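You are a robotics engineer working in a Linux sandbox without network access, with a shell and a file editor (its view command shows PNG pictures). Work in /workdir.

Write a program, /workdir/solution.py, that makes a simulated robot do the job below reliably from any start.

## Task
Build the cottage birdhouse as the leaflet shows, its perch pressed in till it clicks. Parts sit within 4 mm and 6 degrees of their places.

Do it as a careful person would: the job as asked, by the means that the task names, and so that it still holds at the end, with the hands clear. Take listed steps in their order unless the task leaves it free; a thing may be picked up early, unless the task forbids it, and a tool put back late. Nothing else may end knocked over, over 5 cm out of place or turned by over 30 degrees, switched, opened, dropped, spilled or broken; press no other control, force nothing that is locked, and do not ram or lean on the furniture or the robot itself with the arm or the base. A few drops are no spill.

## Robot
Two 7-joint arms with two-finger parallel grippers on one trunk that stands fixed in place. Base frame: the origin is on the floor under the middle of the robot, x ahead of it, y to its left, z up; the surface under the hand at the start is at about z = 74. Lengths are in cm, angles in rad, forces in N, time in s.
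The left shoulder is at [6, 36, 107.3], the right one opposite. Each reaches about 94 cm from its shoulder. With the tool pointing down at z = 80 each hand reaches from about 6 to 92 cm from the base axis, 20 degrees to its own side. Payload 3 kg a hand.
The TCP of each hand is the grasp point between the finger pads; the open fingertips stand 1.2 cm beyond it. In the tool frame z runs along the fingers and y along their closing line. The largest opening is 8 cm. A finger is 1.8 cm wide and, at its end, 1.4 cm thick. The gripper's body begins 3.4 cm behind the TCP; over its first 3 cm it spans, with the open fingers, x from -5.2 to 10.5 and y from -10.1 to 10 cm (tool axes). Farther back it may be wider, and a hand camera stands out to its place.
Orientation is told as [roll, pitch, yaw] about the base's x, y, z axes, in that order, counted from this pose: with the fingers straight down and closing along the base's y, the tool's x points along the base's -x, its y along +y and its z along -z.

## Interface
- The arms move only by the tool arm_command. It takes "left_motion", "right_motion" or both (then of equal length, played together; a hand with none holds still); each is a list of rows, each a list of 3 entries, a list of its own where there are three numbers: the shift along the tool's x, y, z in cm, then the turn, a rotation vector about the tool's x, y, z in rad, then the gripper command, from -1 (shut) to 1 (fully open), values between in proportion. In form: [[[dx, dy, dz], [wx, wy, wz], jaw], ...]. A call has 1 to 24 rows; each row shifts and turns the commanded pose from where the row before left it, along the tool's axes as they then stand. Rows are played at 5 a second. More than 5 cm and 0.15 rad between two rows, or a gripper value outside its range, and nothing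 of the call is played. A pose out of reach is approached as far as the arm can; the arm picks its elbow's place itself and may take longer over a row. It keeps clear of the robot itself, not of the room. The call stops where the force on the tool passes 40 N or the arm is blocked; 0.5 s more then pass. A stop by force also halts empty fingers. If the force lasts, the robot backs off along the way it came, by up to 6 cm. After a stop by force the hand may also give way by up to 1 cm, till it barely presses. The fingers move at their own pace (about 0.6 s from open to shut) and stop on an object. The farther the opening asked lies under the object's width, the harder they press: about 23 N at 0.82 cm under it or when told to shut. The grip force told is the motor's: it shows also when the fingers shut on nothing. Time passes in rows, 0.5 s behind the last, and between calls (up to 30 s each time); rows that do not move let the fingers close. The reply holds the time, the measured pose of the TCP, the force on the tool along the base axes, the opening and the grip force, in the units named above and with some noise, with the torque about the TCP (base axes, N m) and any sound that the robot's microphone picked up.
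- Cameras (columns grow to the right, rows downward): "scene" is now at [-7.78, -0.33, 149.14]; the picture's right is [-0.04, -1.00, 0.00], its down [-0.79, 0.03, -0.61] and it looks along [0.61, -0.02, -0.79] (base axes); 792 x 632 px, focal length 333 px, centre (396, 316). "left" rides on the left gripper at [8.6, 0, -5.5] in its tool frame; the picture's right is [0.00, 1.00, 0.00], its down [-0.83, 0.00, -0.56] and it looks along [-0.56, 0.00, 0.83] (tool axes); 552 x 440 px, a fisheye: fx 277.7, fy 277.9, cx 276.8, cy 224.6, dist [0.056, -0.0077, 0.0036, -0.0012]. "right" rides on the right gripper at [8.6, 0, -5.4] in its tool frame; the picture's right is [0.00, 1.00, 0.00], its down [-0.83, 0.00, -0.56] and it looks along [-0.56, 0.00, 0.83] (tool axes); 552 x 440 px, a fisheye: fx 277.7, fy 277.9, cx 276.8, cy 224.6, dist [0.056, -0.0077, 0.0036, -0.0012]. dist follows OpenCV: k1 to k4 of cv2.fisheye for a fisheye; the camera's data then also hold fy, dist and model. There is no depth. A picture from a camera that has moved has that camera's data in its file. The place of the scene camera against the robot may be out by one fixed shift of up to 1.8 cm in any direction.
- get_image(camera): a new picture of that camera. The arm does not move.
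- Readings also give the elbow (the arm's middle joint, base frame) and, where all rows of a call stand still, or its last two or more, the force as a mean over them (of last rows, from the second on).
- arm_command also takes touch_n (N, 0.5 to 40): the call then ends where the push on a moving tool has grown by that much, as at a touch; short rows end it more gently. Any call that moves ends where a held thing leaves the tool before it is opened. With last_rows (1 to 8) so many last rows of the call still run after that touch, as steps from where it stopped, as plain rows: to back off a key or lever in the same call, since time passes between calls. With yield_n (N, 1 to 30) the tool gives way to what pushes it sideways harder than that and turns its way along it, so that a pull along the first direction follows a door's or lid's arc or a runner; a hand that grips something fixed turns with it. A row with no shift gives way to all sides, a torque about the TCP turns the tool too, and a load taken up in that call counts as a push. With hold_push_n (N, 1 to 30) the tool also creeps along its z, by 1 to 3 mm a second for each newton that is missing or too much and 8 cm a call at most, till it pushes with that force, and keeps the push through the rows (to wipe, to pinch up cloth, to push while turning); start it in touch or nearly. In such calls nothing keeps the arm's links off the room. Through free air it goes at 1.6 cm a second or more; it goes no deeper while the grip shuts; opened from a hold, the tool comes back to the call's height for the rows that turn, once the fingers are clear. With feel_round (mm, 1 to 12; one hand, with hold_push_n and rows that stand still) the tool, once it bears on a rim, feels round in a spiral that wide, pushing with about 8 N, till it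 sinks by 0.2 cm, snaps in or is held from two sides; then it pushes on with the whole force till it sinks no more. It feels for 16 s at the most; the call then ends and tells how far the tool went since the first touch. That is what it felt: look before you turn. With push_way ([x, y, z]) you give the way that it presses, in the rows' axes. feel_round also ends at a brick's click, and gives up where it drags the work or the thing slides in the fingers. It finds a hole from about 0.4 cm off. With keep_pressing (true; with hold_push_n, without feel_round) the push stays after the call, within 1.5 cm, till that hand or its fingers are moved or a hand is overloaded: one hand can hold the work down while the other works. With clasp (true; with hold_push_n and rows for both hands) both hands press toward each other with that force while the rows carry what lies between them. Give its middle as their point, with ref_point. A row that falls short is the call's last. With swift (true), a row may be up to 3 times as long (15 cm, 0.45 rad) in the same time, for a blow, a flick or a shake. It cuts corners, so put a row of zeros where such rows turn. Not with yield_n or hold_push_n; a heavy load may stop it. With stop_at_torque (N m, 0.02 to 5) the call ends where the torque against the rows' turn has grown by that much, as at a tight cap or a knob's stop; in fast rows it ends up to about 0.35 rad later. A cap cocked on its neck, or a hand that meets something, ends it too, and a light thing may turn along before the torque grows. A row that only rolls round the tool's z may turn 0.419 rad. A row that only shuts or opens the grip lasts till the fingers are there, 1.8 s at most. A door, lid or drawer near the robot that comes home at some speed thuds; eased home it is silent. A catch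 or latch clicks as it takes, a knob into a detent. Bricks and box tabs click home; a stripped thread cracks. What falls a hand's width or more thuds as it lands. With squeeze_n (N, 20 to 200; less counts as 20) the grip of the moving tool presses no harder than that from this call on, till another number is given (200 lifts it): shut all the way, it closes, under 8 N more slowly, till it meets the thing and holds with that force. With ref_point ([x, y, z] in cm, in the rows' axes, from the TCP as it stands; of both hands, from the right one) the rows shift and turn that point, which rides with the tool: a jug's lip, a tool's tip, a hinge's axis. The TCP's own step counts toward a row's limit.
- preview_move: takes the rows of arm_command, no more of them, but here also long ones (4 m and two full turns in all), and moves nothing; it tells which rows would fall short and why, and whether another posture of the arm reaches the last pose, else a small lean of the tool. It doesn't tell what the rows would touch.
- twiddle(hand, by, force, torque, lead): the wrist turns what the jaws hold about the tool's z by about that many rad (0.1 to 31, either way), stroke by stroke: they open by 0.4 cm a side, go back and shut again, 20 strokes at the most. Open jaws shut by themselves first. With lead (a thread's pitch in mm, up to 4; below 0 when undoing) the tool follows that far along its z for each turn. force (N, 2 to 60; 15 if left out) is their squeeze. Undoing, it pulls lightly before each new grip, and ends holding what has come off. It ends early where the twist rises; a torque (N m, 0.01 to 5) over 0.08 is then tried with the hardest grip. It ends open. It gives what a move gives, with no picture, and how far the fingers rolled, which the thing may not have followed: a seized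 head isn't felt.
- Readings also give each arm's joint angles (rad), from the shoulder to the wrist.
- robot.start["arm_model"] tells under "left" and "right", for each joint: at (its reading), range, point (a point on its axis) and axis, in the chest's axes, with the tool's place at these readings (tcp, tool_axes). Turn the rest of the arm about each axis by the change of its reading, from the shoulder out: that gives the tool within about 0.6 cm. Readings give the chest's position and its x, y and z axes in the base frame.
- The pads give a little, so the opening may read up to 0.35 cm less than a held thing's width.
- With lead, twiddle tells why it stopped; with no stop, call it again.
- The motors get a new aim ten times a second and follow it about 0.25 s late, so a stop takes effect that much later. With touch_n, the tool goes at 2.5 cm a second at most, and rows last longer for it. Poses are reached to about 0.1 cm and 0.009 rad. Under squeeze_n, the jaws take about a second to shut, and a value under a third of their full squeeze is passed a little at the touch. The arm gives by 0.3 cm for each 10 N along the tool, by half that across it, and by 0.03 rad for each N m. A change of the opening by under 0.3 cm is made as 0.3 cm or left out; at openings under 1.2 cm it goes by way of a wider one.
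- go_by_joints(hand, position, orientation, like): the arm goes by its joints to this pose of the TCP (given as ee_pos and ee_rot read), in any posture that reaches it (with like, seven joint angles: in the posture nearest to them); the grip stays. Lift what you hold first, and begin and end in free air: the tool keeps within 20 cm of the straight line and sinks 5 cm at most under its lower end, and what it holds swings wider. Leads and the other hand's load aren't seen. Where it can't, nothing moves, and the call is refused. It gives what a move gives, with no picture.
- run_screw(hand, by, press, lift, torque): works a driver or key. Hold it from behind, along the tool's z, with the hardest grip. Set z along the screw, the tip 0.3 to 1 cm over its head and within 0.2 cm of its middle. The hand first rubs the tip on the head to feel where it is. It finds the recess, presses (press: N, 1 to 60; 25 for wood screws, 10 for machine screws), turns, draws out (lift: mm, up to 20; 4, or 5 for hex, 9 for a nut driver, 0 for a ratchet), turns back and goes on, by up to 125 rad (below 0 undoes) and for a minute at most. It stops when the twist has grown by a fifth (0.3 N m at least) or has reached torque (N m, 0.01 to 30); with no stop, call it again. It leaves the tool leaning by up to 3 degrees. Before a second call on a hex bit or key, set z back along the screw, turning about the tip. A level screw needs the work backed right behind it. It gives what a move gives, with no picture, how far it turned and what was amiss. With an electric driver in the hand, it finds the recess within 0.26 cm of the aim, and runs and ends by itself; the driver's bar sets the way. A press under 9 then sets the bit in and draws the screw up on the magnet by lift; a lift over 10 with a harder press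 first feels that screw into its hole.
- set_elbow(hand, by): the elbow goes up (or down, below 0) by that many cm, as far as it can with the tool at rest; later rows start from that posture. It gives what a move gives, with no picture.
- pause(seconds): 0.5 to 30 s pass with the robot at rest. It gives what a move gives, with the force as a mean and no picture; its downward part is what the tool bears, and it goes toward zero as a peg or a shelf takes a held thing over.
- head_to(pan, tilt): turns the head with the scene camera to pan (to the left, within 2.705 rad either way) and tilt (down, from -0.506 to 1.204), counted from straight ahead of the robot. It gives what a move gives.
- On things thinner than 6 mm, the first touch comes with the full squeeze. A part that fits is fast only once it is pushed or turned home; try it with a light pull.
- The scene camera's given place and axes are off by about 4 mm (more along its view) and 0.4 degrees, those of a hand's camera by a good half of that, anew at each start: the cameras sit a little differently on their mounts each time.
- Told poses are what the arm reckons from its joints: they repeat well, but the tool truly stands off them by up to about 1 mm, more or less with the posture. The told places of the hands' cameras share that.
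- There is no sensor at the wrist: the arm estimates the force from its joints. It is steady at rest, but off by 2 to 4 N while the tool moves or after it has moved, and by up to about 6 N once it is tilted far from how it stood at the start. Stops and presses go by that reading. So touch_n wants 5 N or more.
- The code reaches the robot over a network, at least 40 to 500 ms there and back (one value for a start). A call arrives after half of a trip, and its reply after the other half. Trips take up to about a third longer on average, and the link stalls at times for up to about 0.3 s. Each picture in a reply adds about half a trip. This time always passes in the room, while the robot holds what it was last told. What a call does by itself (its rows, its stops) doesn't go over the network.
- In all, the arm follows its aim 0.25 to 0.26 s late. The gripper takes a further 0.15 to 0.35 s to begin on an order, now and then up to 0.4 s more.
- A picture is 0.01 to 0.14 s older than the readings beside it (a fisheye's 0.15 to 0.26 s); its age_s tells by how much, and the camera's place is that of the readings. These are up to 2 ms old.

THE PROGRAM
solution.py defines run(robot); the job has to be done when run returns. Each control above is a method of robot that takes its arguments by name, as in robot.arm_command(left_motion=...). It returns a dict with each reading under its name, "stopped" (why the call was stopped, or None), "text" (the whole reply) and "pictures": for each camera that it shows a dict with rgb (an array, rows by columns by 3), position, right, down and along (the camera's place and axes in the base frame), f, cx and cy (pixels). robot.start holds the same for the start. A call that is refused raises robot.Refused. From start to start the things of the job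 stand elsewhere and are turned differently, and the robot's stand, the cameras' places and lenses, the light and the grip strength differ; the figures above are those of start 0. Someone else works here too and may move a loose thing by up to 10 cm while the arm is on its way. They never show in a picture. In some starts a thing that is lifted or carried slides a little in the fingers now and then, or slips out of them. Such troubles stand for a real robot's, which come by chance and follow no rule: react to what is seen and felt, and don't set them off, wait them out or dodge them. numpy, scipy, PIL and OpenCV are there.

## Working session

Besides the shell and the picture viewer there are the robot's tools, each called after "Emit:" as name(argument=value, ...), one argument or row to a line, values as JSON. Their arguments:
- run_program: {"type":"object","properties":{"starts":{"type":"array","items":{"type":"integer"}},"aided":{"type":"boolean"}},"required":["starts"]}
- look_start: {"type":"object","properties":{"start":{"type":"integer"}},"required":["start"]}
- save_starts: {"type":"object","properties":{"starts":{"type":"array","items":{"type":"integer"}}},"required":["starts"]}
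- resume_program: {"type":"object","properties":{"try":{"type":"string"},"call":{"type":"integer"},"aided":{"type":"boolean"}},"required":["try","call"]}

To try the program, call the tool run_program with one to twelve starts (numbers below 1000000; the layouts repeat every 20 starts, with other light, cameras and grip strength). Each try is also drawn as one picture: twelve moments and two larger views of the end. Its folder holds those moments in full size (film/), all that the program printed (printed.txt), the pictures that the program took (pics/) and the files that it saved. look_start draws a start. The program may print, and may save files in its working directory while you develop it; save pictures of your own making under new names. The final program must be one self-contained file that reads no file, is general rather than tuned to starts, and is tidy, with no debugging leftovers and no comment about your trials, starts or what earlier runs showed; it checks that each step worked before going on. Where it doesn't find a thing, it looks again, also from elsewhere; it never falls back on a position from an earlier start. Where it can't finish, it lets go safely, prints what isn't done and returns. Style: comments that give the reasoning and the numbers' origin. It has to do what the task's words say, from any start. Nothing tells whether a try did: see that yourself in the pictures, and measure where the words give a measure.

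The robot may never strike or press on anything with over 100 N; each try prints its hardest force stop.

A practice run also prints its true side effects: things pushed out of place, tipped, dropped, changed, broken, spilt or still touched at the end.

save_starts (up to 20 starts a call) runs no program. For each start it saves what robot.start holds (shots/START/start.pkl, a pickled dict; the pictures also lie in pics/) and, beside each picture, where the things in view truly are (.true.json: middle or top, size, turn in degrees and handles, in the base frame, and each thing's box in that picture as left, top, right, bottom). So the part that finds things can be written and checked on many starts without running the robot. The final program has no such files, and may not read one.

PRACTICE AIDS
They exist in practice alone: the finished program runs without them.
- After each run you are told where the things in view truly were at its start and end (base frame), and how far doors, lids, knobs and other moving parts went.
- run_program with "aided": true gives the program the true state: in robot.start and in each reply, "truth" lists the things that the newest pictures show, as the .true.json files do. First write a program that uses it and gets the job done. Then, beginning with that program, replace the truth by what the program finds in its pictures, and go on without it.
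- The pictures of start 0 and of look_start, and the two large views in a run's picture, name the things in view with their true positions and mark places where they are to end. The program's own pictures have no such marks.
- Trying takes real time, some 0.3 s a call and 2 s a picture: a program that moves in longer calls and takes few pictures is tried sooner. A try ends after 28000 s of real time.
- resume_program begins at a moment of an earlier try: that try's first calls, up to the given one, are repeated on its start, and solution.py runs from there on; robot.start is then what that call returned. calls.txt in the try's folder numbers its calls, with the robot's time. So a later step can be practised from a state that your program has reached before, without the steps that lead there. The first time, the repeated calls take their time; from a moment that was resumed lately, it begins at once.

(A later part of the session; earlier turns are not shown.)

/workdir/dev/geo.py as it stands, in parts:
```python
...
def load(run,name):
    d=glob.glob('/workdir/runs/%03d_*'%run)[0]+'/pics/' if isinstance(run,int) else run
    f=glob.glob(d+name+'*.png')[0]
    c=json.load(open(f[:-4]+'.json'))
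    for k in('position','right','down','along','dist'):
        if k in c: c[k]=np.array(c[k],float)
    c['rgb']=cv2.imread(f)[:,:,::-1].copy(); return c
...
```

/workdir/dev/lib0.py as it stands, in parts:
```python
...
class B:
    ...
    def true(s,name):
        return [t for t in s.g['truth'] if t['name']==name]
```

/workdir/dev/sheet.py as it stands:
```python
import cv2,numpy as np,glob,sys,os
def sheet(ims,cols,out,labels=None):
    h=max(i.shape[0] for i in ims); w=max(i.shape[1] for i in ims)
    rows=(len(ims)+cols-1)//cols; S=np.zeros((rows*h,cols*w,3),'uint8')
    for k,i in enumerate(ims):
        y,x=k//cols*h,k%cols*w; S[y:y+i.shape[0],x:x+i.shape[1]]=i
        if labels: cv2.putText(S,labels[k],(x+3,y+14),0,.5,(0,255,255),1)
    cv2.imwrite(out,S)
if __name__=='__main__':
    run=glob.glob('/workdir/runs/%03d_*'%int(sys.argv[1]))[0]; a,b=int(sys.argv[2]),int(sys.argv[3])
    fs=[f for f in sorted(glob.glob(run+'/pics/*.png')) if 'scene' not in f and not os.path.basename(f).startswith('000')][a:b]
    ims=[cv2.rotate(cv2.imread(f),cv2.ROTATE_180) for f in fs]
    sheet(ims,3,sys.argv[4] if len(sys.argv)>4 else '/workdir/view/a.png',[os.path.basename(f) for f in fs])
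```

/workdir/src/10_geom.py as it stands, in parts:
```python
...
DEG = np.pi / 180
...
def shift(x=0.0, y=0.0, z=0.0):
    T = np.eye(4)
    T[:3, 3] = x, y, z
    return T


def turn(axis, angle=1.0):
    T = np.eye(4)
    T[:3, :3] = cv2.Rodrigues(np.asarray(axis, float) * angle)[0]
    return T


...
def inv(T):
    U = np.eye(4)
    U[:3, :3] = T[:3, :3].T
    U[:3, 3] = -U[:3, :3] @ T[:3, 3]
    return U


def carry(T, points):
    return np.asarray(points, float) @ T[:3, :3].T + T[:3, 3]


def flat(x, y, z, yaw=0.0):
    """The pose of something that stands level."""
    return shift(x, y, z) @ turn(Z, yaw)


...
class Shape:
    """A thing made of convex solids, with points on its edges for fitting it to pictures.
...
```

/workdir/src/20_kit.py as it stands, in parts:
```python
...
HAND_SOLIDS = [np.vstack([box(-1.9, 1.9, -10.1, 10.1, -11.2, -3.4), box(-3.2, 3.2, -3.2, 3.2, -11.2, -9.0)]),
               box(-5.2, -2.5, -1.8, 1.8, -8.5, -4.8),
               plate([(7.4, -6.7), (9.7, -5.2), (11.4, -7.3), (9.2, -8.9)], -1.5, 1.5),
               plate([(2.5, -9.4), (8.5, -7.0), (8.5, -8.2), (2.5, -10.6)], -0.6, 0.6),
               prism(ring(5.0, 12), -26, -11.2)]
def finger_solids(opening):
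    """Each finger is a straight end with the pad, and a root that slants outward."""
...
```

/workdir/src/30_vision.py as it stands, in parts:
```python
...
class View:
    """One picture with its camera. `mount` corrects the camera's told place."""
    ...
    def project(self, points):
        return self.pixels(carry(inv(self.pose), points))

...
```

Emit:
run_program(
  starts=[20,21,22,24,27,29,31,34,37,38],
)

```text
start 20: the program ran to its end; ended at 17 s after 15 calls; force stops 0; side effects: none; picture: runs/011_start20/film.png
truly, at the start (base frame, cm): birdhouse base middle [65.3, 2.4, 75.1], turned -2.0 degrees; nest plug middle [36.4, -45.1, 75.5], turned 44.0 degrees; seed cake middle [32.3, -13.9, 75.5], turned -149.0 degrees; corner post middle [35.7, 41.5, 80.8], turned -107.0 degrees; corner post middle [41.3, 39.8, 80.8], turned -107.0 degrees; corner post middle [46.8, 38.0, 80.8], turned -107.0 degrees; corner post middle [52.3, 36.3, 80.8], turned -107.0 degrees; window wall middle [31.3, 20.7, 80.3], turned -89.0 degrees; window wall middle [37.3, 20.9, 80.3], turned -89.0 degrees; entrance wall middle [42.8, 20.9, 82.9], turned -89.0 degrees; gable wall middle [49.0, 21.1, 82.9], turned -89.0 degrees; picket fence middle [34.3, -27.7, 77.4], turned -98.0 degrees; picket fence middle [39.5, -28.5, 77.4], turned -98.0 degrees; birdhouse roof middle [54.9, -31.1, 79.0], turned 178.0 degrees; carved finch middle [43.6, -6.1, 74.9], turned 55.0 degrees; perch middle [43.1, -13.6, 74.6], turned -100.0 degrees
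truly, at the end (base frame, cm): birdhouse base middle [65.3, 2.4, 75.1], turned -2.0 degrees; nest plug middle [36.4, -45.1, 75.5], turned 44.0 degrees; seed cake middle [32.3, -13.9, 75.5], turned -149.0 degrees; corner post middle [35.7, 41.5, 80.8], turned -107.0 degrees; corner post middle [41.3, 39.8, 80.8], turned -107.0 degrees; corner post middle [46.8, 38.0, 80.8], turned -107.0 degrees; corner post middle [52.3, 36.3, 80.8], turned -107.0 degrees; window wall middle [31.3, 20.7, 80.3], turned -89.0 degrees; window wall middle [37.3, 20.9, 80.3], turned -89.0 degrees; entrance wall middle [42.8, 20.9, 82.9], turned -89.0 degrees; gable wall middle [49.0, 21.1, 82.9], turned -89.0 degrees; picket fence middle [34.3, -27.7, 77.4], turned -98.0 degrees; picket fence middle [39.5, -28.5, 77.4], turned -98.0 degrees; birdhouse roof middle [54.9, -31.1, 79.0], turned 178.0 degrees; carved finch middle [43.6, -6.1, 74.9], turned 55.0 degrees; perch middle [43.1, -13.6, 74.6], turned -100.0 degrees

start 21: the program ran to its end; ended at 18 s after 15 calls; force stops 0; side effects: none; picture: runs/011_start21/film.png
truly, at the start (base frame, cm): birdhouse base middle [52.7, -8.3, 75.1], turned 43.0 degrees; nest plug middle [33.9, -56.3, 75.5], turned 89.0 degrees; seed cake middle [40.3, -62.3, 75.5], turned -120.0 degrees; corner post middle [38.4, 30.0, 80.8], turned -99.0 degrees; corner post middle [44.2, 29.1, 80.8], turned -99.0 degrees; corner post middle [49.9, 28.1, 80.8], turned -99.0 degrees; corner post middle [55.6, 27.1, 80.8], turned -99.0 degrees; window wall middle [37.1, 14.8, 80.3], turned -88.0 degrees; window wall middle [43.1, 15.0, 80.3], turned -88.0 degrees; entrance wall middle [48.6, 15.2, 82.9], turned -88.0 degrees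; gable wall middle [54.8, 15.4, 82.9], turned -88.0 degrees; picket fence middle [39.3, -39.0, 77.4], turned -107.0 degrees; picket fence middle [44.3, -40.6, 77.4], turned -107.0 degrees; birdhouse roof middle [61.2, -35.9, 79.0], turned -34.0 degrees; carved finch middle [30.8, -8.8, 74.9], turned 115.0 degrees; perch middle [33.5, -19.7, 74.6], turned -87.0 degrees
truly, at the end (base frame, cm): birdhouse base middle [52.7, -8.3, 75.1], turned 43.0 degrees; nest plug middle [33.9, -56.3, 75.5], turned 89.0 degrees; seed cake middle [40.3, -62.3, 75.5], turned -120.0 degrees; corner post middle [38.4, 30.0, 80.8], turned -99.0 degrees; corner post middle [44.2, 29.1, 80.8], turned -99.0 degrees; corner post middle [49.9, 28.1, 80.8], turned -99.0 degrees; corner post middle [55.6, 27.1, 80.8], turned -99.0 degrees; window wall middle [37.1, 14.8, 80.3], turned -88.0 degrees; window wall middle [43.1, 15.0, 80.3], turned -88.0 degrees; entrance wall middle [48.6, 15.2, 82.9], turned -88.0 degrees; gable wall middle [54.8, 15.4, 82.9], turned -88.0 degrees; picket fence middle [39.3, -39.0, 77.4], turned -107.0 degrees; picket fence middle [44.3, -40.6, 77.4], turned -107.0 degrees; birdhouse roof middle [61.2, -35.9, 79.0], turned -34.0 degrees; carved finch middle [30.8, -8.8, 74.9], turned 115.0 degrees; perch middle [33.5, -19.7, 74.6], turned -87.0 degrees

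start 22: the program ran to its end; ended at 23 s after 15 calls; force stops 0; side effects: none; picture: runs/011_start22/film.png
truly, at the start (base frame, cm): birdhouse base middle [51.2, -5.5, 75.1], turned 86.0 degrees; nest plug middle [44.4, -58.4, 75.5], turned -88.0 degrees; seed cake middle [51.8, -24.3, 75.5], turned 169.0 degrees; corner post middle [47.0, 32.8, 80.8], turned -69.0 degrees; corner post middle [52.4, 34.9, 80.8], turned -69.0 degrees; corner post middle [57.8, 36.9, 80.8], turned -69.0 degrees; corner post middle [63.2, 39.0, 80.8], turned -69.0 degrees; window wall middle [27.2, 18.2, 80.3], turned -98.0 degrees; window wall middle [33.1, 17.3, 80.3], turned -98.0 degrees; entrance wall middle [38.6, 16.5, 82.9], turned -98.0 degrees; gable wall middle [44.7, 15.6, 82.9], turned -98.0 degrees; picket fence middle [30.0, -36.6, 77.4], turned -55.0 degrees; picket fence middle [34.3, -33.6, 77.4], turned -55.0 degrees; birdhouse roof middle [59.3, -37.7, 79.0], turned -171.0 degrees; carved finch middle [36.6, -52.6, 74.9], turned 40.0 degrees; perch middle [28.7, -9.5, 74.6], turned -71.0 degrees
truly, at the end (base frame, cm): birdhouse base middle [51.2, -5.5, 75.1], turned 86.0 degrees; nest plug middle [44.4, -58.4, 75.5], turned -88.0 degrees; seed cake middle [51.8, -24.3, 75.5], turned 169.0 degrees; corner post middle [47.0, 32.8, 80.8], turned -69.0 degrees; corner post middle [52.4, 34.9, 80.8], turned -69.0 degrees; corner post middle [57.8, 36.9, 80.8], turned -69.0 degrees; corner post middle [63.2, 39.0, 80.8], turned -69.0 degrees; window wall middle [27.2, 18.2, 80.3], turned -98.0 degrees; window wall middle [33.1, 17.3, 80.3], turned -98.0 degrees; entrance wall middle [38.6, 16.5, 82.9], turned -98.0 degrees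; gable wall middle [44.7, 15.6, 82.9], turned -98.0 degrees; picket fence middle [30.0, -36.6, 77.4], turned -55.0 degrees; picket fence middle [34.3, -33.6, 77.4], turned -55.0 degrees; birdhouse roof middle [59.3, -37.7, 79.0], turned -171.0 degrees; carved finch middle [36.6, -52.6, 74.9], turned 40.0 degrees; perch middle [28.7, -9.5, 74.6], turned -71.0 degrees

start 24: the program ran to its end; ended at 18 s after 15 calls; force stops 0; side effects: none; picture: runs/011_start24/film.png
truly, at the start (base frame, cm): birdhouse base middle [65.0, -4.3, 75.1], turned -33.0 degrees; nest plug middle [46.6, -39.9, 75.5], turned -77.0 degrees; seed cake middle [40.0, -34.8, 75.5], turned 83.0 degrees; corner post middle [50.4, 47.5, 80.8], turned -113.0 degrees; corner post middle [55.7, 45.3, 80.8], turned -113.0 degrees; corner post middle [61.1, 43.0, 80.8], turned -113.0 degrees; corner post middle [66.4, 40.8, 80.8], turned -113.0 degrees; window wall middle [42.3, 25.5, 80.3], turned -84.0 degrees; window wall middle [48.2, 26.1, 80.3], turned -84.0 degrees; entrance wall middle [53.8, 26.7, 82.9], turned -84.0 degrees; gable wall middle [59.9, 27.4, 82.9], turned -84.0 degrees; picket fence middle [37.9, -20.0, 77.4], turned -81.0 degrees; picket fence middle [43.0, -19.2, 77.4], turned -81.0 degrees; birdhouse roof middle [75.1, -33.3, 79.0], turned -72.0 degrees; carved finch middle [54.4, -27.3, 74.9], turned 137.0 degrees; perch middle [45.1, -5.1, 74.6], turned -81.0 degrees
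truly, at the end (base frame, cm): birdhouse base middle [65.0, -4.3, 75.1], turned -33.0 degrees; nest plug middle [46.6, -39.9, 75.5], turned -77.0 degrees; seed cake middle [40.0, -34.8, 75.5], turned 83.0 degrees; corner post middle [50.4, 47.5, 80.8], turned -113.0 degrees; corner post middle [55.7, 45.3, 80.8], turned -113.0 degrees; corner post middle [61.1, 43.0, 80.8], turned -113.0 degrees; corner post middle [66.4, 40.8, 80.8], turned -113.0 degrees; window wall middle [42.3, 25.5, 80.3], turned -84.0 degrees; window wall middle [48.2, 26.1, 80.3], turned -84.0 degrees; entrance wall middle [53.8, 26.7, 82.9], turned -84.0 degrees; gable wall middle [59.9, 27.4, 82.9], turned -84.0 degrees; picket fence middle [37.9, -20.0, 77.4], turned -81.0 degrees; picket fence middle [43.0, -19.2, 77.4], turned -81.0 degrees; birdhouse roof middle [75.1, -33.3, 79.0], turned -72.0 degrees; carved finch middle [54.4, -27.3, 74.9], turned 137.0 degrees; perch middle [45.1, -5.1, 74.6], turned -81.0 degrees

start 27: the program ran to its end; ended at 18 s after 15 calls; force stops 0; side effects: none; picture: runs/011_start27/film.png
truly, at the start (base frame, cm): birdhouse base middle [66.7, 4.7, 75.1], turned -90.0 degrees; nest plug middle [59.7, -48.5, 75.5], turned 77.0 degrees; seed cake middle [46.0, -42.0, 75.5], turned -78.0 degrees; corner post middle [54.8, 38.7, 80.8], turned -69.0 degrees; corner post middle [60.2, 40.8, 80.8], turned -69.0 degrees; corner post middle [65.6, 43.0, 80.8], turned -69.0 degrees; corner post middle [71.0, 45.1, 80.8], turned -69.0 degrees; window wall middle [61.8, 26.1, 80.3], turned -94.0 degrees; window wall middle [67.7, 25.7, 80.3], turned -94.0 degrees; entrance wall middle [73.3, 25.3, 82.9], turned -94.0 degrees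; gable wall middle [79.4, 25.0, 82.9], turned -94.0 degrees; picket fence middle [47.3, -25.4, 77.4], turned -76.0 degrees; picket fence middle [52.4, -24.1, 77.4], turned -76.0 degrees; birdhouse roof middle [69.1, -22.3, 79.0], turned 6.0 degrees; carved finch middle [51.3, -5.9, 74.9], turned -119.0 degrees; perch middle [61.9, -9.2, 74.6], turned -107.0 degrees
truly, at the end (base frame, cm): birdhouse base middle [66.7, 4.7, 75.1], turned -90.0 degrees; nest plug middle [59.7, -48.5, 75.5], turned 77.0 degrees; seed cake middle [46.0, -42.0, 75.5], turned -78.0 degrees; corner post middle [54.8, 38.7, 80.8], turned -69.0 degrees; corner post middle [60.2, 40.8, 80.8], turned -69.0 degrees; corner post middle [65.6, 43.0, 80.8], turned -69.0 degrees; corner post middle [71.0, 45.1, 80.8], turned -69.0 degrees; window wall middle [61.8, 26.1, 80.3], turned -94.0 degrees; window wall middle [67.7, 25.7, 80.3], turned -94.0 degrees; entrance wall middle [73.3, 25.3, 82.9], turned -94.0 degrees; gable wall middle [79.4, 25.0, 82.9], turned -94.0 degrees; picket fence middle [47.3, -25.4, 77.4], turned -76.0 degrees; picket fence middle [52.4, -24.1, 77.4], turned -76.0 degrees; birdhouse roof middle [69.1, -22.3, 79.0], turned 6.0 degrees; carved finch middle [51.3, -5.9, 74.9], turned -119.0 degrees; perch middle [61.9, -9.2, 74.6], turned -107.0 degrees

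start 29: the program ran to its end; ended at 20 s after 15 calls; force stops 0; side effects: none; picture: runs/011_start29/film.png
truly, at the start (base frame, cm): birdhouse base middle [66.2, -7.6, 75.1], turned -83.0 degrees; nest plug middle [55.1, -48.3, 75.5], turned 112.0 degrees; seed cake middle [43.4, -46.6, 75.5], turned 138.0 degrees; corner post middle [53.8, 39.3, 80.8], turned -107.0 degrees; corner post middle [59.4, 37.7, 80.8], turned -107.0 degrees; corner post middle [64.9, 36.0, 80.8], turned -107.0 degrees; corner post middle [70.5, 34.3, 80.8], turned -107.0 degrees; window wall middle [52.8, 16.3, 80.3], turned -83.0 degrees; window wall middle [58.8, 17.0, 80.3], turned -83.0 degrees; entrance wall middle [64.3, 17.7, 82.9], turned -83.0 degrees; gable wall middle [70.4, 18.4, 82.9], turned -83.0 degrees; picket fence middle [54.4, -28.7, 77.4], turned -119.0 degrees; picket fence middle [58.9, -31.3, 77.4], turned -119.0 degrees; birdhouse roof middle [77.9, -31.8, 79.0], turned -109.0 degrees; carved finch middle [79.1, -47.7, 74.9], turned -31.0 degrees; perch middle [41.9, -9.3, 74.6], turned -111.0 degrees
truly, at the end (base frame, cm): birdhouse base middle [66.2, -7.6, 75.1], turned -83.0 degrees; nest plug middle [55.1, -48.3, 75.5], turned 112.0 degrees; seed cake middle [43.4, -46.6, 75.5], turned 138.0 degrees; corner post middle [53.8, 39.3, 80.8], turned -107.0 degrees; corner post middle [59.4, 37.7, 80.8], turned -107.0 degrees; corner post middle [64.9, 36.0, 80.8], turned -107.0 degrees; corner post middle [70.5, 34.3, 80.8], turned -107.0 degrees; window wall middle [52.8, 16.3, 80.3], turned -83.0 degrees; window wall middle [58.8, 17.0, 80.3], turned -83.0 degrees; entrance wall middle [64.3, 17.7, 82.9], turned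 -83.0 degrees; gable wall middle [70.4, 18.4, 82.9], turned -83.0 degrees; picket fence middle [54.4, -28.7, 77.4], turned -119.0 degrees; picket fence middle [58.9, -31.3, 77.4], turned -119.0 degrees; birdhouse roof middle [77.9, -31.8, 79.0], turned -109.0 degrees; carved finch middle [79.1, -47.7, 74.9], turned -31.0 degrees; perch middle [41.9, -9.3, 74.6], turned -111.0 degrees

start 31: the program ran to its end; ended at 20 s after 15 calls; force stops 0; side effects: none; picture: runs/011_start31/film.png
truly, at the start (base frame, cm): birdhouse base middle [57.5, -8.5, 75.1], turned -90.0 degrees; nest plug middle [52.3, -26.2, 75.5], turned 147.0 degrees; seed cake middle [48.0, -60.6, 75.5], turned 116.0 degrees; corner post middle [41.0, 28.1, 80.8], turned -81.0 degrees; corner post middle [46.7, 29.1, 80.8], turned -81.0 degrees; corner post middle [52.4, 30.0, 80.8], turned -81.0 degrees; corner post middle [58.2, 30.9, 80.8], turned -81.0 degrees; window wall middle [44.8, 14.1, 80.3], turned -86.0 degrees; window wall middle [50.7, 14.5, 80.3], turned -86.0 degrees; entrance wall middle [56.3, 14.8, 82.9], turned -86.0 degrees; gable wall middle [62.4, 15.2, 82.9], turned -86.0 degrees; picket fence middle [41.6, -39.3, 77.4], turned -99.0 degrees; picket fence middle [46.7, -40.1, 77.4], turned -99.0 degrees; birdhouse roof middle [73.4, -39.6, 79.0], turned -16.0 degrees; carved finch middle [31.3, -50.9, 74.9], turned -28.0 degrees; perch middle [39.9, -19.5, 74.6], turned -112.0 degrees
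truly, at the end (base frame, cm): birdhouse base middle [57.5, -8.5, 75.1], turned -90.0 degrees; nest plug middle [52.3, -26.2, 75.5], turned 147.0 degrees; seed cake middle [48.0, -60.6, 75.5], turned 116.0 degrees; corner post middle [41.0, 28.1, 80.8], turned -81.0 degrees; corner post middle [46.7, 29.1, 80.8], turned -81.0 degrees; corner post middle [52.4, 30.0, 80.8], turned -81.0 degrees; corner post middle [58.2, 30.9, 80.8], turned -81.0 degrees; window wall middle [44.8, 14.1, 80.3], turned -86.0 degrees; window wall middle [50.7, 14.5, 80.3], turned -86.0 degrees; entrance wall middle [56.3, 14.8, 82.9], turned -86.0 degrees; gable wall middle [62.4, 15.2, 82.9], turned -86.0 degrees; picket fence middle [41.6, -39.3, 77.4], turned -99.0 degrees; picket fence middle [46.7, -40.1, 77.4], turned -99.0 degrees; birdhouse roof middle [73.4, -39.6, 79.0], turned -16.0 degrees; carved finch middle [31.3, -50.9, 74.9], turned -28.0 degrees; perch middle [39.9, -19.5, 74.6], turned -112.0 degrees

start 34: the program ran to its end; ended at 20 s after 15 calls; force stops 0; side effects: none; picture: runs/011_start34/film.png
truly, at the start (base frame, cm): birdhouse base middle [68.1, -7.1, 75.1], turned -5.0 degrees; nest plug middle [42.9, -57.3, 75.5], turned 137.0 degrees; seed cake middle [44.7, -49.5, 75.5], turned -93.0 degrees; corner post middle [44.2, 31.7, 80.8], turned -103.0 degrees; corner post middle [49.8, 30.4, 80.8], turned -103.0 degrees; corner post middle [55.5, 29.1, 80.8], turned -103.0 degrees; corner post middle [61.1, 27.8, 80.8], turned -103.0 degrees; window wall middle [54.1, 13.7, 80.3], turned -83.0 degrees; window wall middle [60.1, 14.4, 80.3], turned -83.0 degrees; entrance wall middle [65.6, 15.1, 82.9], turned -83.0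 degrees; gable wall middle [71.7, 15.8, 82.9], turned -83.0 degrees; picket fence middle [54.6, -39.7, 77.4], turned -91.0 degrees; picket fence middle [59.8, -39.8, 77.4], turned -91.0 degrees; birdhouse roof middle [77.6, -50.4, 79.0], turned 65.0 degrees; carved finch middle [71.1, -24.1, 74.9], turned -169.0 degrees; perch middle [50.0, -16.1, 74.6], turned -84.0 degrees
truly, at the end (base frame, cm): birdhouse base middle [68.1, -7.1, 75.1], turned -5.0 degrees; nest plug middle [42.9, -57.3, 75.5], turned 137.0 degrees; seed cake middle [44.7, -49.5, 75.5], turned -93.0 degrees; corner post middle [44.2, 31.7, 80.8], turned -103.0 degrees; corner post middle [49.8, 30.4, 80.8], turned -103.0 degrees; corner post middle [55.5, 29.1, 80.8], turned -103.0 degrees; corner post middle [61.1, 27.8, 80.8], turned -103.0 degrees; window wall middle [54.1, 13.7, 80.3], turned -83.0 degrees; window wall middle [60.1, 14.4, 80.3], turned -83.0 degrees; entrance wall middle [65.6, 15.1, 82.9], turned -83.0 degrees; gable wall middle [71.7, 15.8, 82.9], turned -83.0 degrees; picket fence middle [54.6, -39.7, 77.4], turned -91.0 degrees; picket fence middle [59.8, -39.8, 77.4], turned -91.0 degrees; birdhouse roof middle [77.6, -50.4, 79.0], turned 65.0 degrees; carved finch middle [71.1, -24.1, 74.9], turned -169.0 degrees; perch middle [50.0, -16.1, 74.6], turned -84.0 degrees

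start 37: the program ran to its end; ended at 21 s after 15 calls; force stops 0; side effects: none; picture: runs/011_start37/film.png
truly, at the start (base frame, cm): birdhouse base middle [64.2, -24.2, 75.1], turned 173.0 degrees; nest plug middle [56.3, -65.5, 75.5], turned -49.0 degrees; seed cake middle [36.4, -53.1, 75.5], turned -92.0 degrees; corner post middle [47.2, 25.4, 80.8], turned -100.0 degrees; corner post middle [52.9, 24.4, 80.8], turned -100.0 degrees; corner post middle [58.6, 23.4, 80.8], turned -100.0 degrees; corner post middle [64.4, 22.4, 80.8], turned -100.0 degrees; window wall middle [40.7, 4.4, 80.3], turned -78.0 degrees; window wall middle [46.5, 5.7, 80.3], turned -78.0 degrees; entrance wall middle [52.0, 6.8, 82.9], turned -78.0 degrees; gable wall middle [58.0, 8.1, 82.9], turned -78.0 degrees; picket fence middle [41.3, -38.7, 77.4], turned -89.0 degrees; picket fence middle [46.5, -38.5, 77.4], turned -89.0 degrees; birdhouse roof middle [68.1, -49.4, 79.0], turned 57.0 degrees; carved finch middle [34.2, -33.2, 74.9], turned 75.0 degrees; perch middle [47.9, -22.2, 74.6], turned -74.0 degrees
truly, at the end (base frame, cm): birdhouse base middle [64.2, -24.2, 75.1], turned 173.0 degrees; nest plug middle [56.3, -65.5, 75.5], turned -49.0 degrees; seed cake middle [36.4, -53.1, 75.5], turned -92.0 degrees; corner post middle [47.2, 25.4, 80.8], turned -100.0 degrees; corner post middle [52.9, 24.4, 80.8], turned -100.0 degrees; corner post middle [58.6, 23.4, 80.8], turned -100.0 degrees; corner post middle [64.4, 22.4, 80.8], turned -100.0 degrees; window wall middle [40.7, 4.4, 80.3], turned -78.0 degrees; window wall middle [46.5, 5.7, 80.3], turned -78.0 degrees; entrance wall middle [52.0, 6.8, 82.9], turned -78.0 degrees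; gable wall middle [58.0, 8.1, 82.9], turned -78.0 degrees; picket fence middle [41.3, -38.7, 77.4], turned -89.0 degrees; picket fence middle [46.5, -38.5, 77.4], turned -89.0 degrees; birdhouse roof middle [68.1, -49.4, 79.0], turned 57.0 degrees; carved finch middle [34.2, -33.2, 74.9], turned 75.0 degrees; perch middle [47.9, -22.2, 74.6], turned -74.0 degrees

start 38: the program ran to its end; ended at 19 s after 15 calls; force stops 0; side effects: none; picture: runs/011_start38/film.png
truly, at the start (base frame, cm): birdhouse base middle [50.9, 7.6, 75.1], turned 82.0 degrees; nest plug middle [39.4, -37.2, 75.5], turned 101.0 degrees; seed cake middle [34.8, -50.3, 75.5], turned -27.0 degrees; corner post middle [47.8, 42.7, 80.8], turned -83.0 degrees; corner post middle [53.5, 43.5, 80.8], turned -83.0 degrees; corner post middle [59.3, 44.2, 80.8], turned -83.0 degrees; corner post middle [65.1, 44.9, 80.8], turned -83.0 degrees; window wall middle [47.7, 27.7, 80.3], turned -91.0 degrees; window wall middle [53.7, 27.6, 80.3], turned -91.0 degrees; entrance wall middle [59.3, 27.5, 82.9], turned -91.0 degrees; gable wall middle [65.4, 27.4, 82.9], turned -91.0 degrees; picket fence middle [34.7, -19.7, 77.4], turned -80.0 degrees; picket fence middle [39.8, -18.8, 77.4], turned -80.0 degrees; birdhouse roof middle [55.8, -28.7, 79.0], turned 169.0 degrees; carved finch middle [31.9, -35.9, 74.9], turned -101.0 degrees; perch middle [45.7, -6.3, 74.6], turned -87.0 degrees
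truly, at the end (base frame, cm): birdhouse base middle [50.9, 7.6, 75.1], turned 82.0 degrees; nest plug middle [39.4, -37.2, 75.5], turned 101.0 degrees; seed cake middle [34.8, -50.3, 75.5], turned -27.0 degrees; corner post middle [47.8, 42.7, 80.8], turned -83.0 degrees; corner post middle [53.5, 43.5, 80.8], turned -83.0 degrees; corner post middle [59.3, 44.2, 80.8], turned -83.0 degrees; corner post middle [65.1, 44.9, 80.8], turned -83.0 degrees; window wall middle [47.7, 27.7, 80.3], turned -91.0 degrees; window wall middle [53.7, 27.6, 80.3], turned -91.0 degrees; entrance wall middle [59.3, 27.5, 82.9], turned -91.0 degrees; gable wall middle [65.4, 27.4, 82.9], turned -91.0 degrees; picket fence middle [34.7, -19.7, 77.4], turned -80.0 degrees; picket fence middle [39.8, -18.8, 77.4], turned -80.0 degrees; birdhouse roof middle [55.8, -28.7, 79.0], turned 169.0 degrees; carved finch middle [31.9, -35.9, 74.9], turned -101.0 degrees; perch middle [45.7, -6.3, 74.6], turned -87.0 degrees
```

```bash
cd /workdir; ls runs/011_start20 runs/011_start20/pics; python3 - <<'E'
import sys,glob,cv2; sys.path.insert(0,'dev')
from sheet import sheet
ims=[]
for s in (20,22,27,37):
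    fs=[f for f in sorted(glob.glob(f'runs/011_start{s}/pics/*.png')) if 'scene' not in f and '/000' not in f]
    ims+=[cv2.rotate(cv2.imread(fs[i]),cv2.ROTATE_180) for i in (0,1,2)]
sheet(ims,3,'view/a.png')
E
```

```text
runs/011_start20:
calls.txt
film
film.png
pics
printed.txt
solution.py
views.pkl

runs/011_start20/pics:
000_left.json
000_left.png
000_right.json
000_right.png
000_scene.json
000_scene.png
003_left.json
003_left.png
007_right.json
007_right.png
010_right.json
010_right.png
014_left.json
014_left.png
018_scene.json
018_scene.png
```

View /workdir/view/a.png

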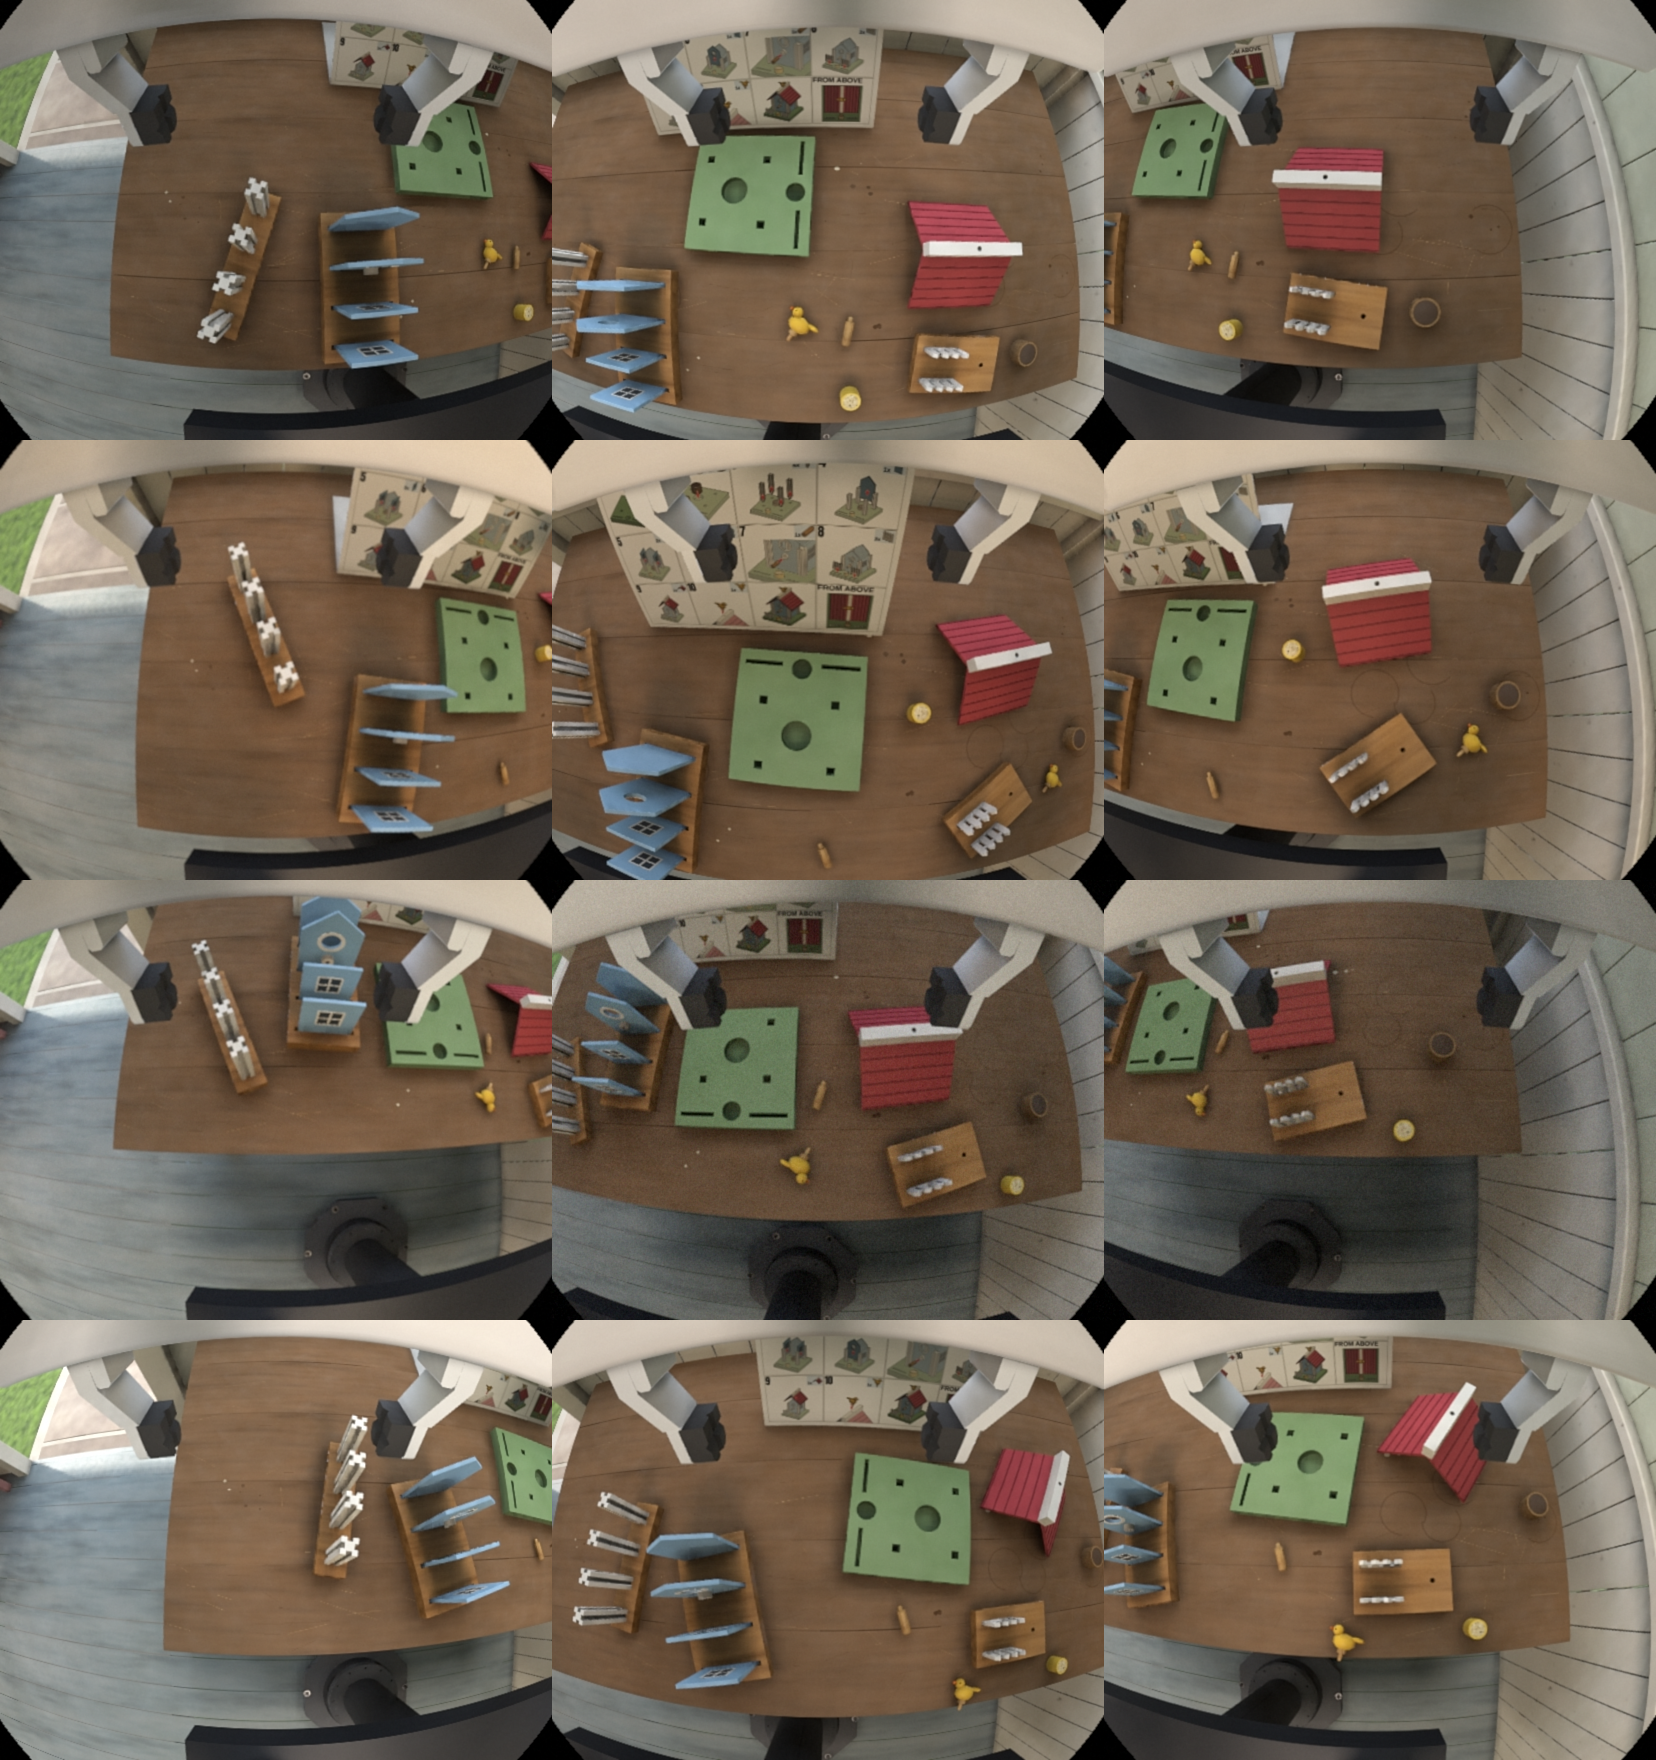

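```bash
cd /workdir; cat >> dev/tools.py <<'E'
def rundir(run,start=None): return glob.glob('/workdir/runs/%03d_start%s'%(run,'*' if start is None else start))[0]
def views(run,start=None,mounts=None):
    d=rundir(run,start); L=pickle.load(open(d+'/views.pkl','rb'))
    fs=[f for f in glob.glob(d+'/pics/*.png') if 'scene' not in f and not os.path.basename(f).startswith('000')]
    fs.sort(key=lambda f:int(os.path.basename(f).split('_')[0])); fs=fs[len(fs)-len(L):] if len(fs)>len(L) else fs
    out=[]
    for l,f in zip(L,fs):
        v=View(dict(l['pic'],rgb=cv2.imread(f)[:,:,::-1]),l['mount'] if mounts is None else mounts[l['side']])
        v.tool=v.told@inv(l['told_mount']); v.screens=[(Shape(finger_solids(l['opening'])+HAND_SOLIDS[:1]),v.tool)]
        v.log=l; v.file=f; v.side=l['side']; out.append(v)
    return out
def truth(start):
    t=json.load(open(f'/workdir/shots/{start%20}/pics/000_scene.true.json'))['things']; o={}
    for x in t:
        n=x['name'].split()[-1] if 'wall' not in x['name'] else x['name'].split()[0]; c=x['centre']; F=lambda z:flat(c[0],c[1],z,x['yaw']*DEG)
        T={'base':F(76.2),'plug':F(74),'cake':F(74),'post':F(76.1),'window':F(74.8),'gable':F(74.8),'entrance':F(74.8)@shift(0,.45,0),'fence':F(74.6),'roof':F(84),
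           'finch':F(74.9)@turn(X,90*DEG)@shift(.1,0,-1.4),'perch':F(74.6)@shift(0,1.5,0)}[n]
        o.setdefault(n,[]).append(T)
    return o
def ortho(v,T,xr,yr,ppc=20,gain=1.3,tick=1):
    xs=np.arange(xr[0],xr[1],1/ppc); ys=np.arange(yr[1],yr[0],-1/ppc); XX,YY=np.meshgrid(xs,ys)
    uv=v.project(carry(T,np.stack([XX,YY,0*XX],-1))).astype('float32')
    im=np.clip(cv2.remap(v.rgb[:,:,::-1].copy(),uv[...,0],uv[...,1],cv2.INTER_CUBIC)*gain,0,255).astype('uint8')
    if tick:
        for x in np.arange(np.ceil(xr[0]/tick)*tick,xr[1],tick):
            u=int(round((x-xr[0])*ppc)); cv2.putText(im,'%g'%x,(u+1,10),0,.35,(0,255,255),1)
            for y in np.arange(np.ceil(yr[0]/tick)*tick,yr[1],tick): cv2.drawMarker(im,(u,int(round((yr[1]-y)*ppc))),(255,255,0),cv2.MARKER_CROSS,3)
        for y in np.arange(np.ceil(yr[0]/tick)*tick,yr[1],tick): cv2.putText(im,'%g'%y,(0,int(round((yr[1]-y)*ppc))-1),0,.35,(0,255,255),1)
    return im
E
cat > dev/t5.py <<'E'
from tools import *
ims=[]
for s in (20,37):
    V=views(11,s); t=truth(s)
    P=t['post'][0].copy(); P[:3,3]=np.mean([p[:3,3] for p in t['post']],0); ims.append(ortho(V[0],P,(-10,10),(-15,15),tick=2))
    P=t['window'][1]@shift(0,3,1.4); ims.append(ortho(V[0 if s==20 else 3],P,(-10,10),(-15,15),tick=2))
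    P=t['fence'][0]@shift(0,2.6,1.6); ims.append(ortho(V[2],P,(-6,14),(-15,15),tick=2))
sheet(ims,6,'/workdir/view/a.png')
ims=[]
for s in (20,21,22,24,27,29,31,34,37,38):
    c=load(rundir(11,s)+'/pics/','018_scene'); v=View(c)
    ims.append(ortho(v,flat(0,0,74,-90*DEG),(-80,90),(15,125),ppc=3.5,tick=10))
sheet(ims,3,'/workdir/view/b.png',[str(s) for s in (20,21,22,24,27,29,31,34,37,38)])
E
cd dev; python3 t5.py
```

```text
(no output)
```

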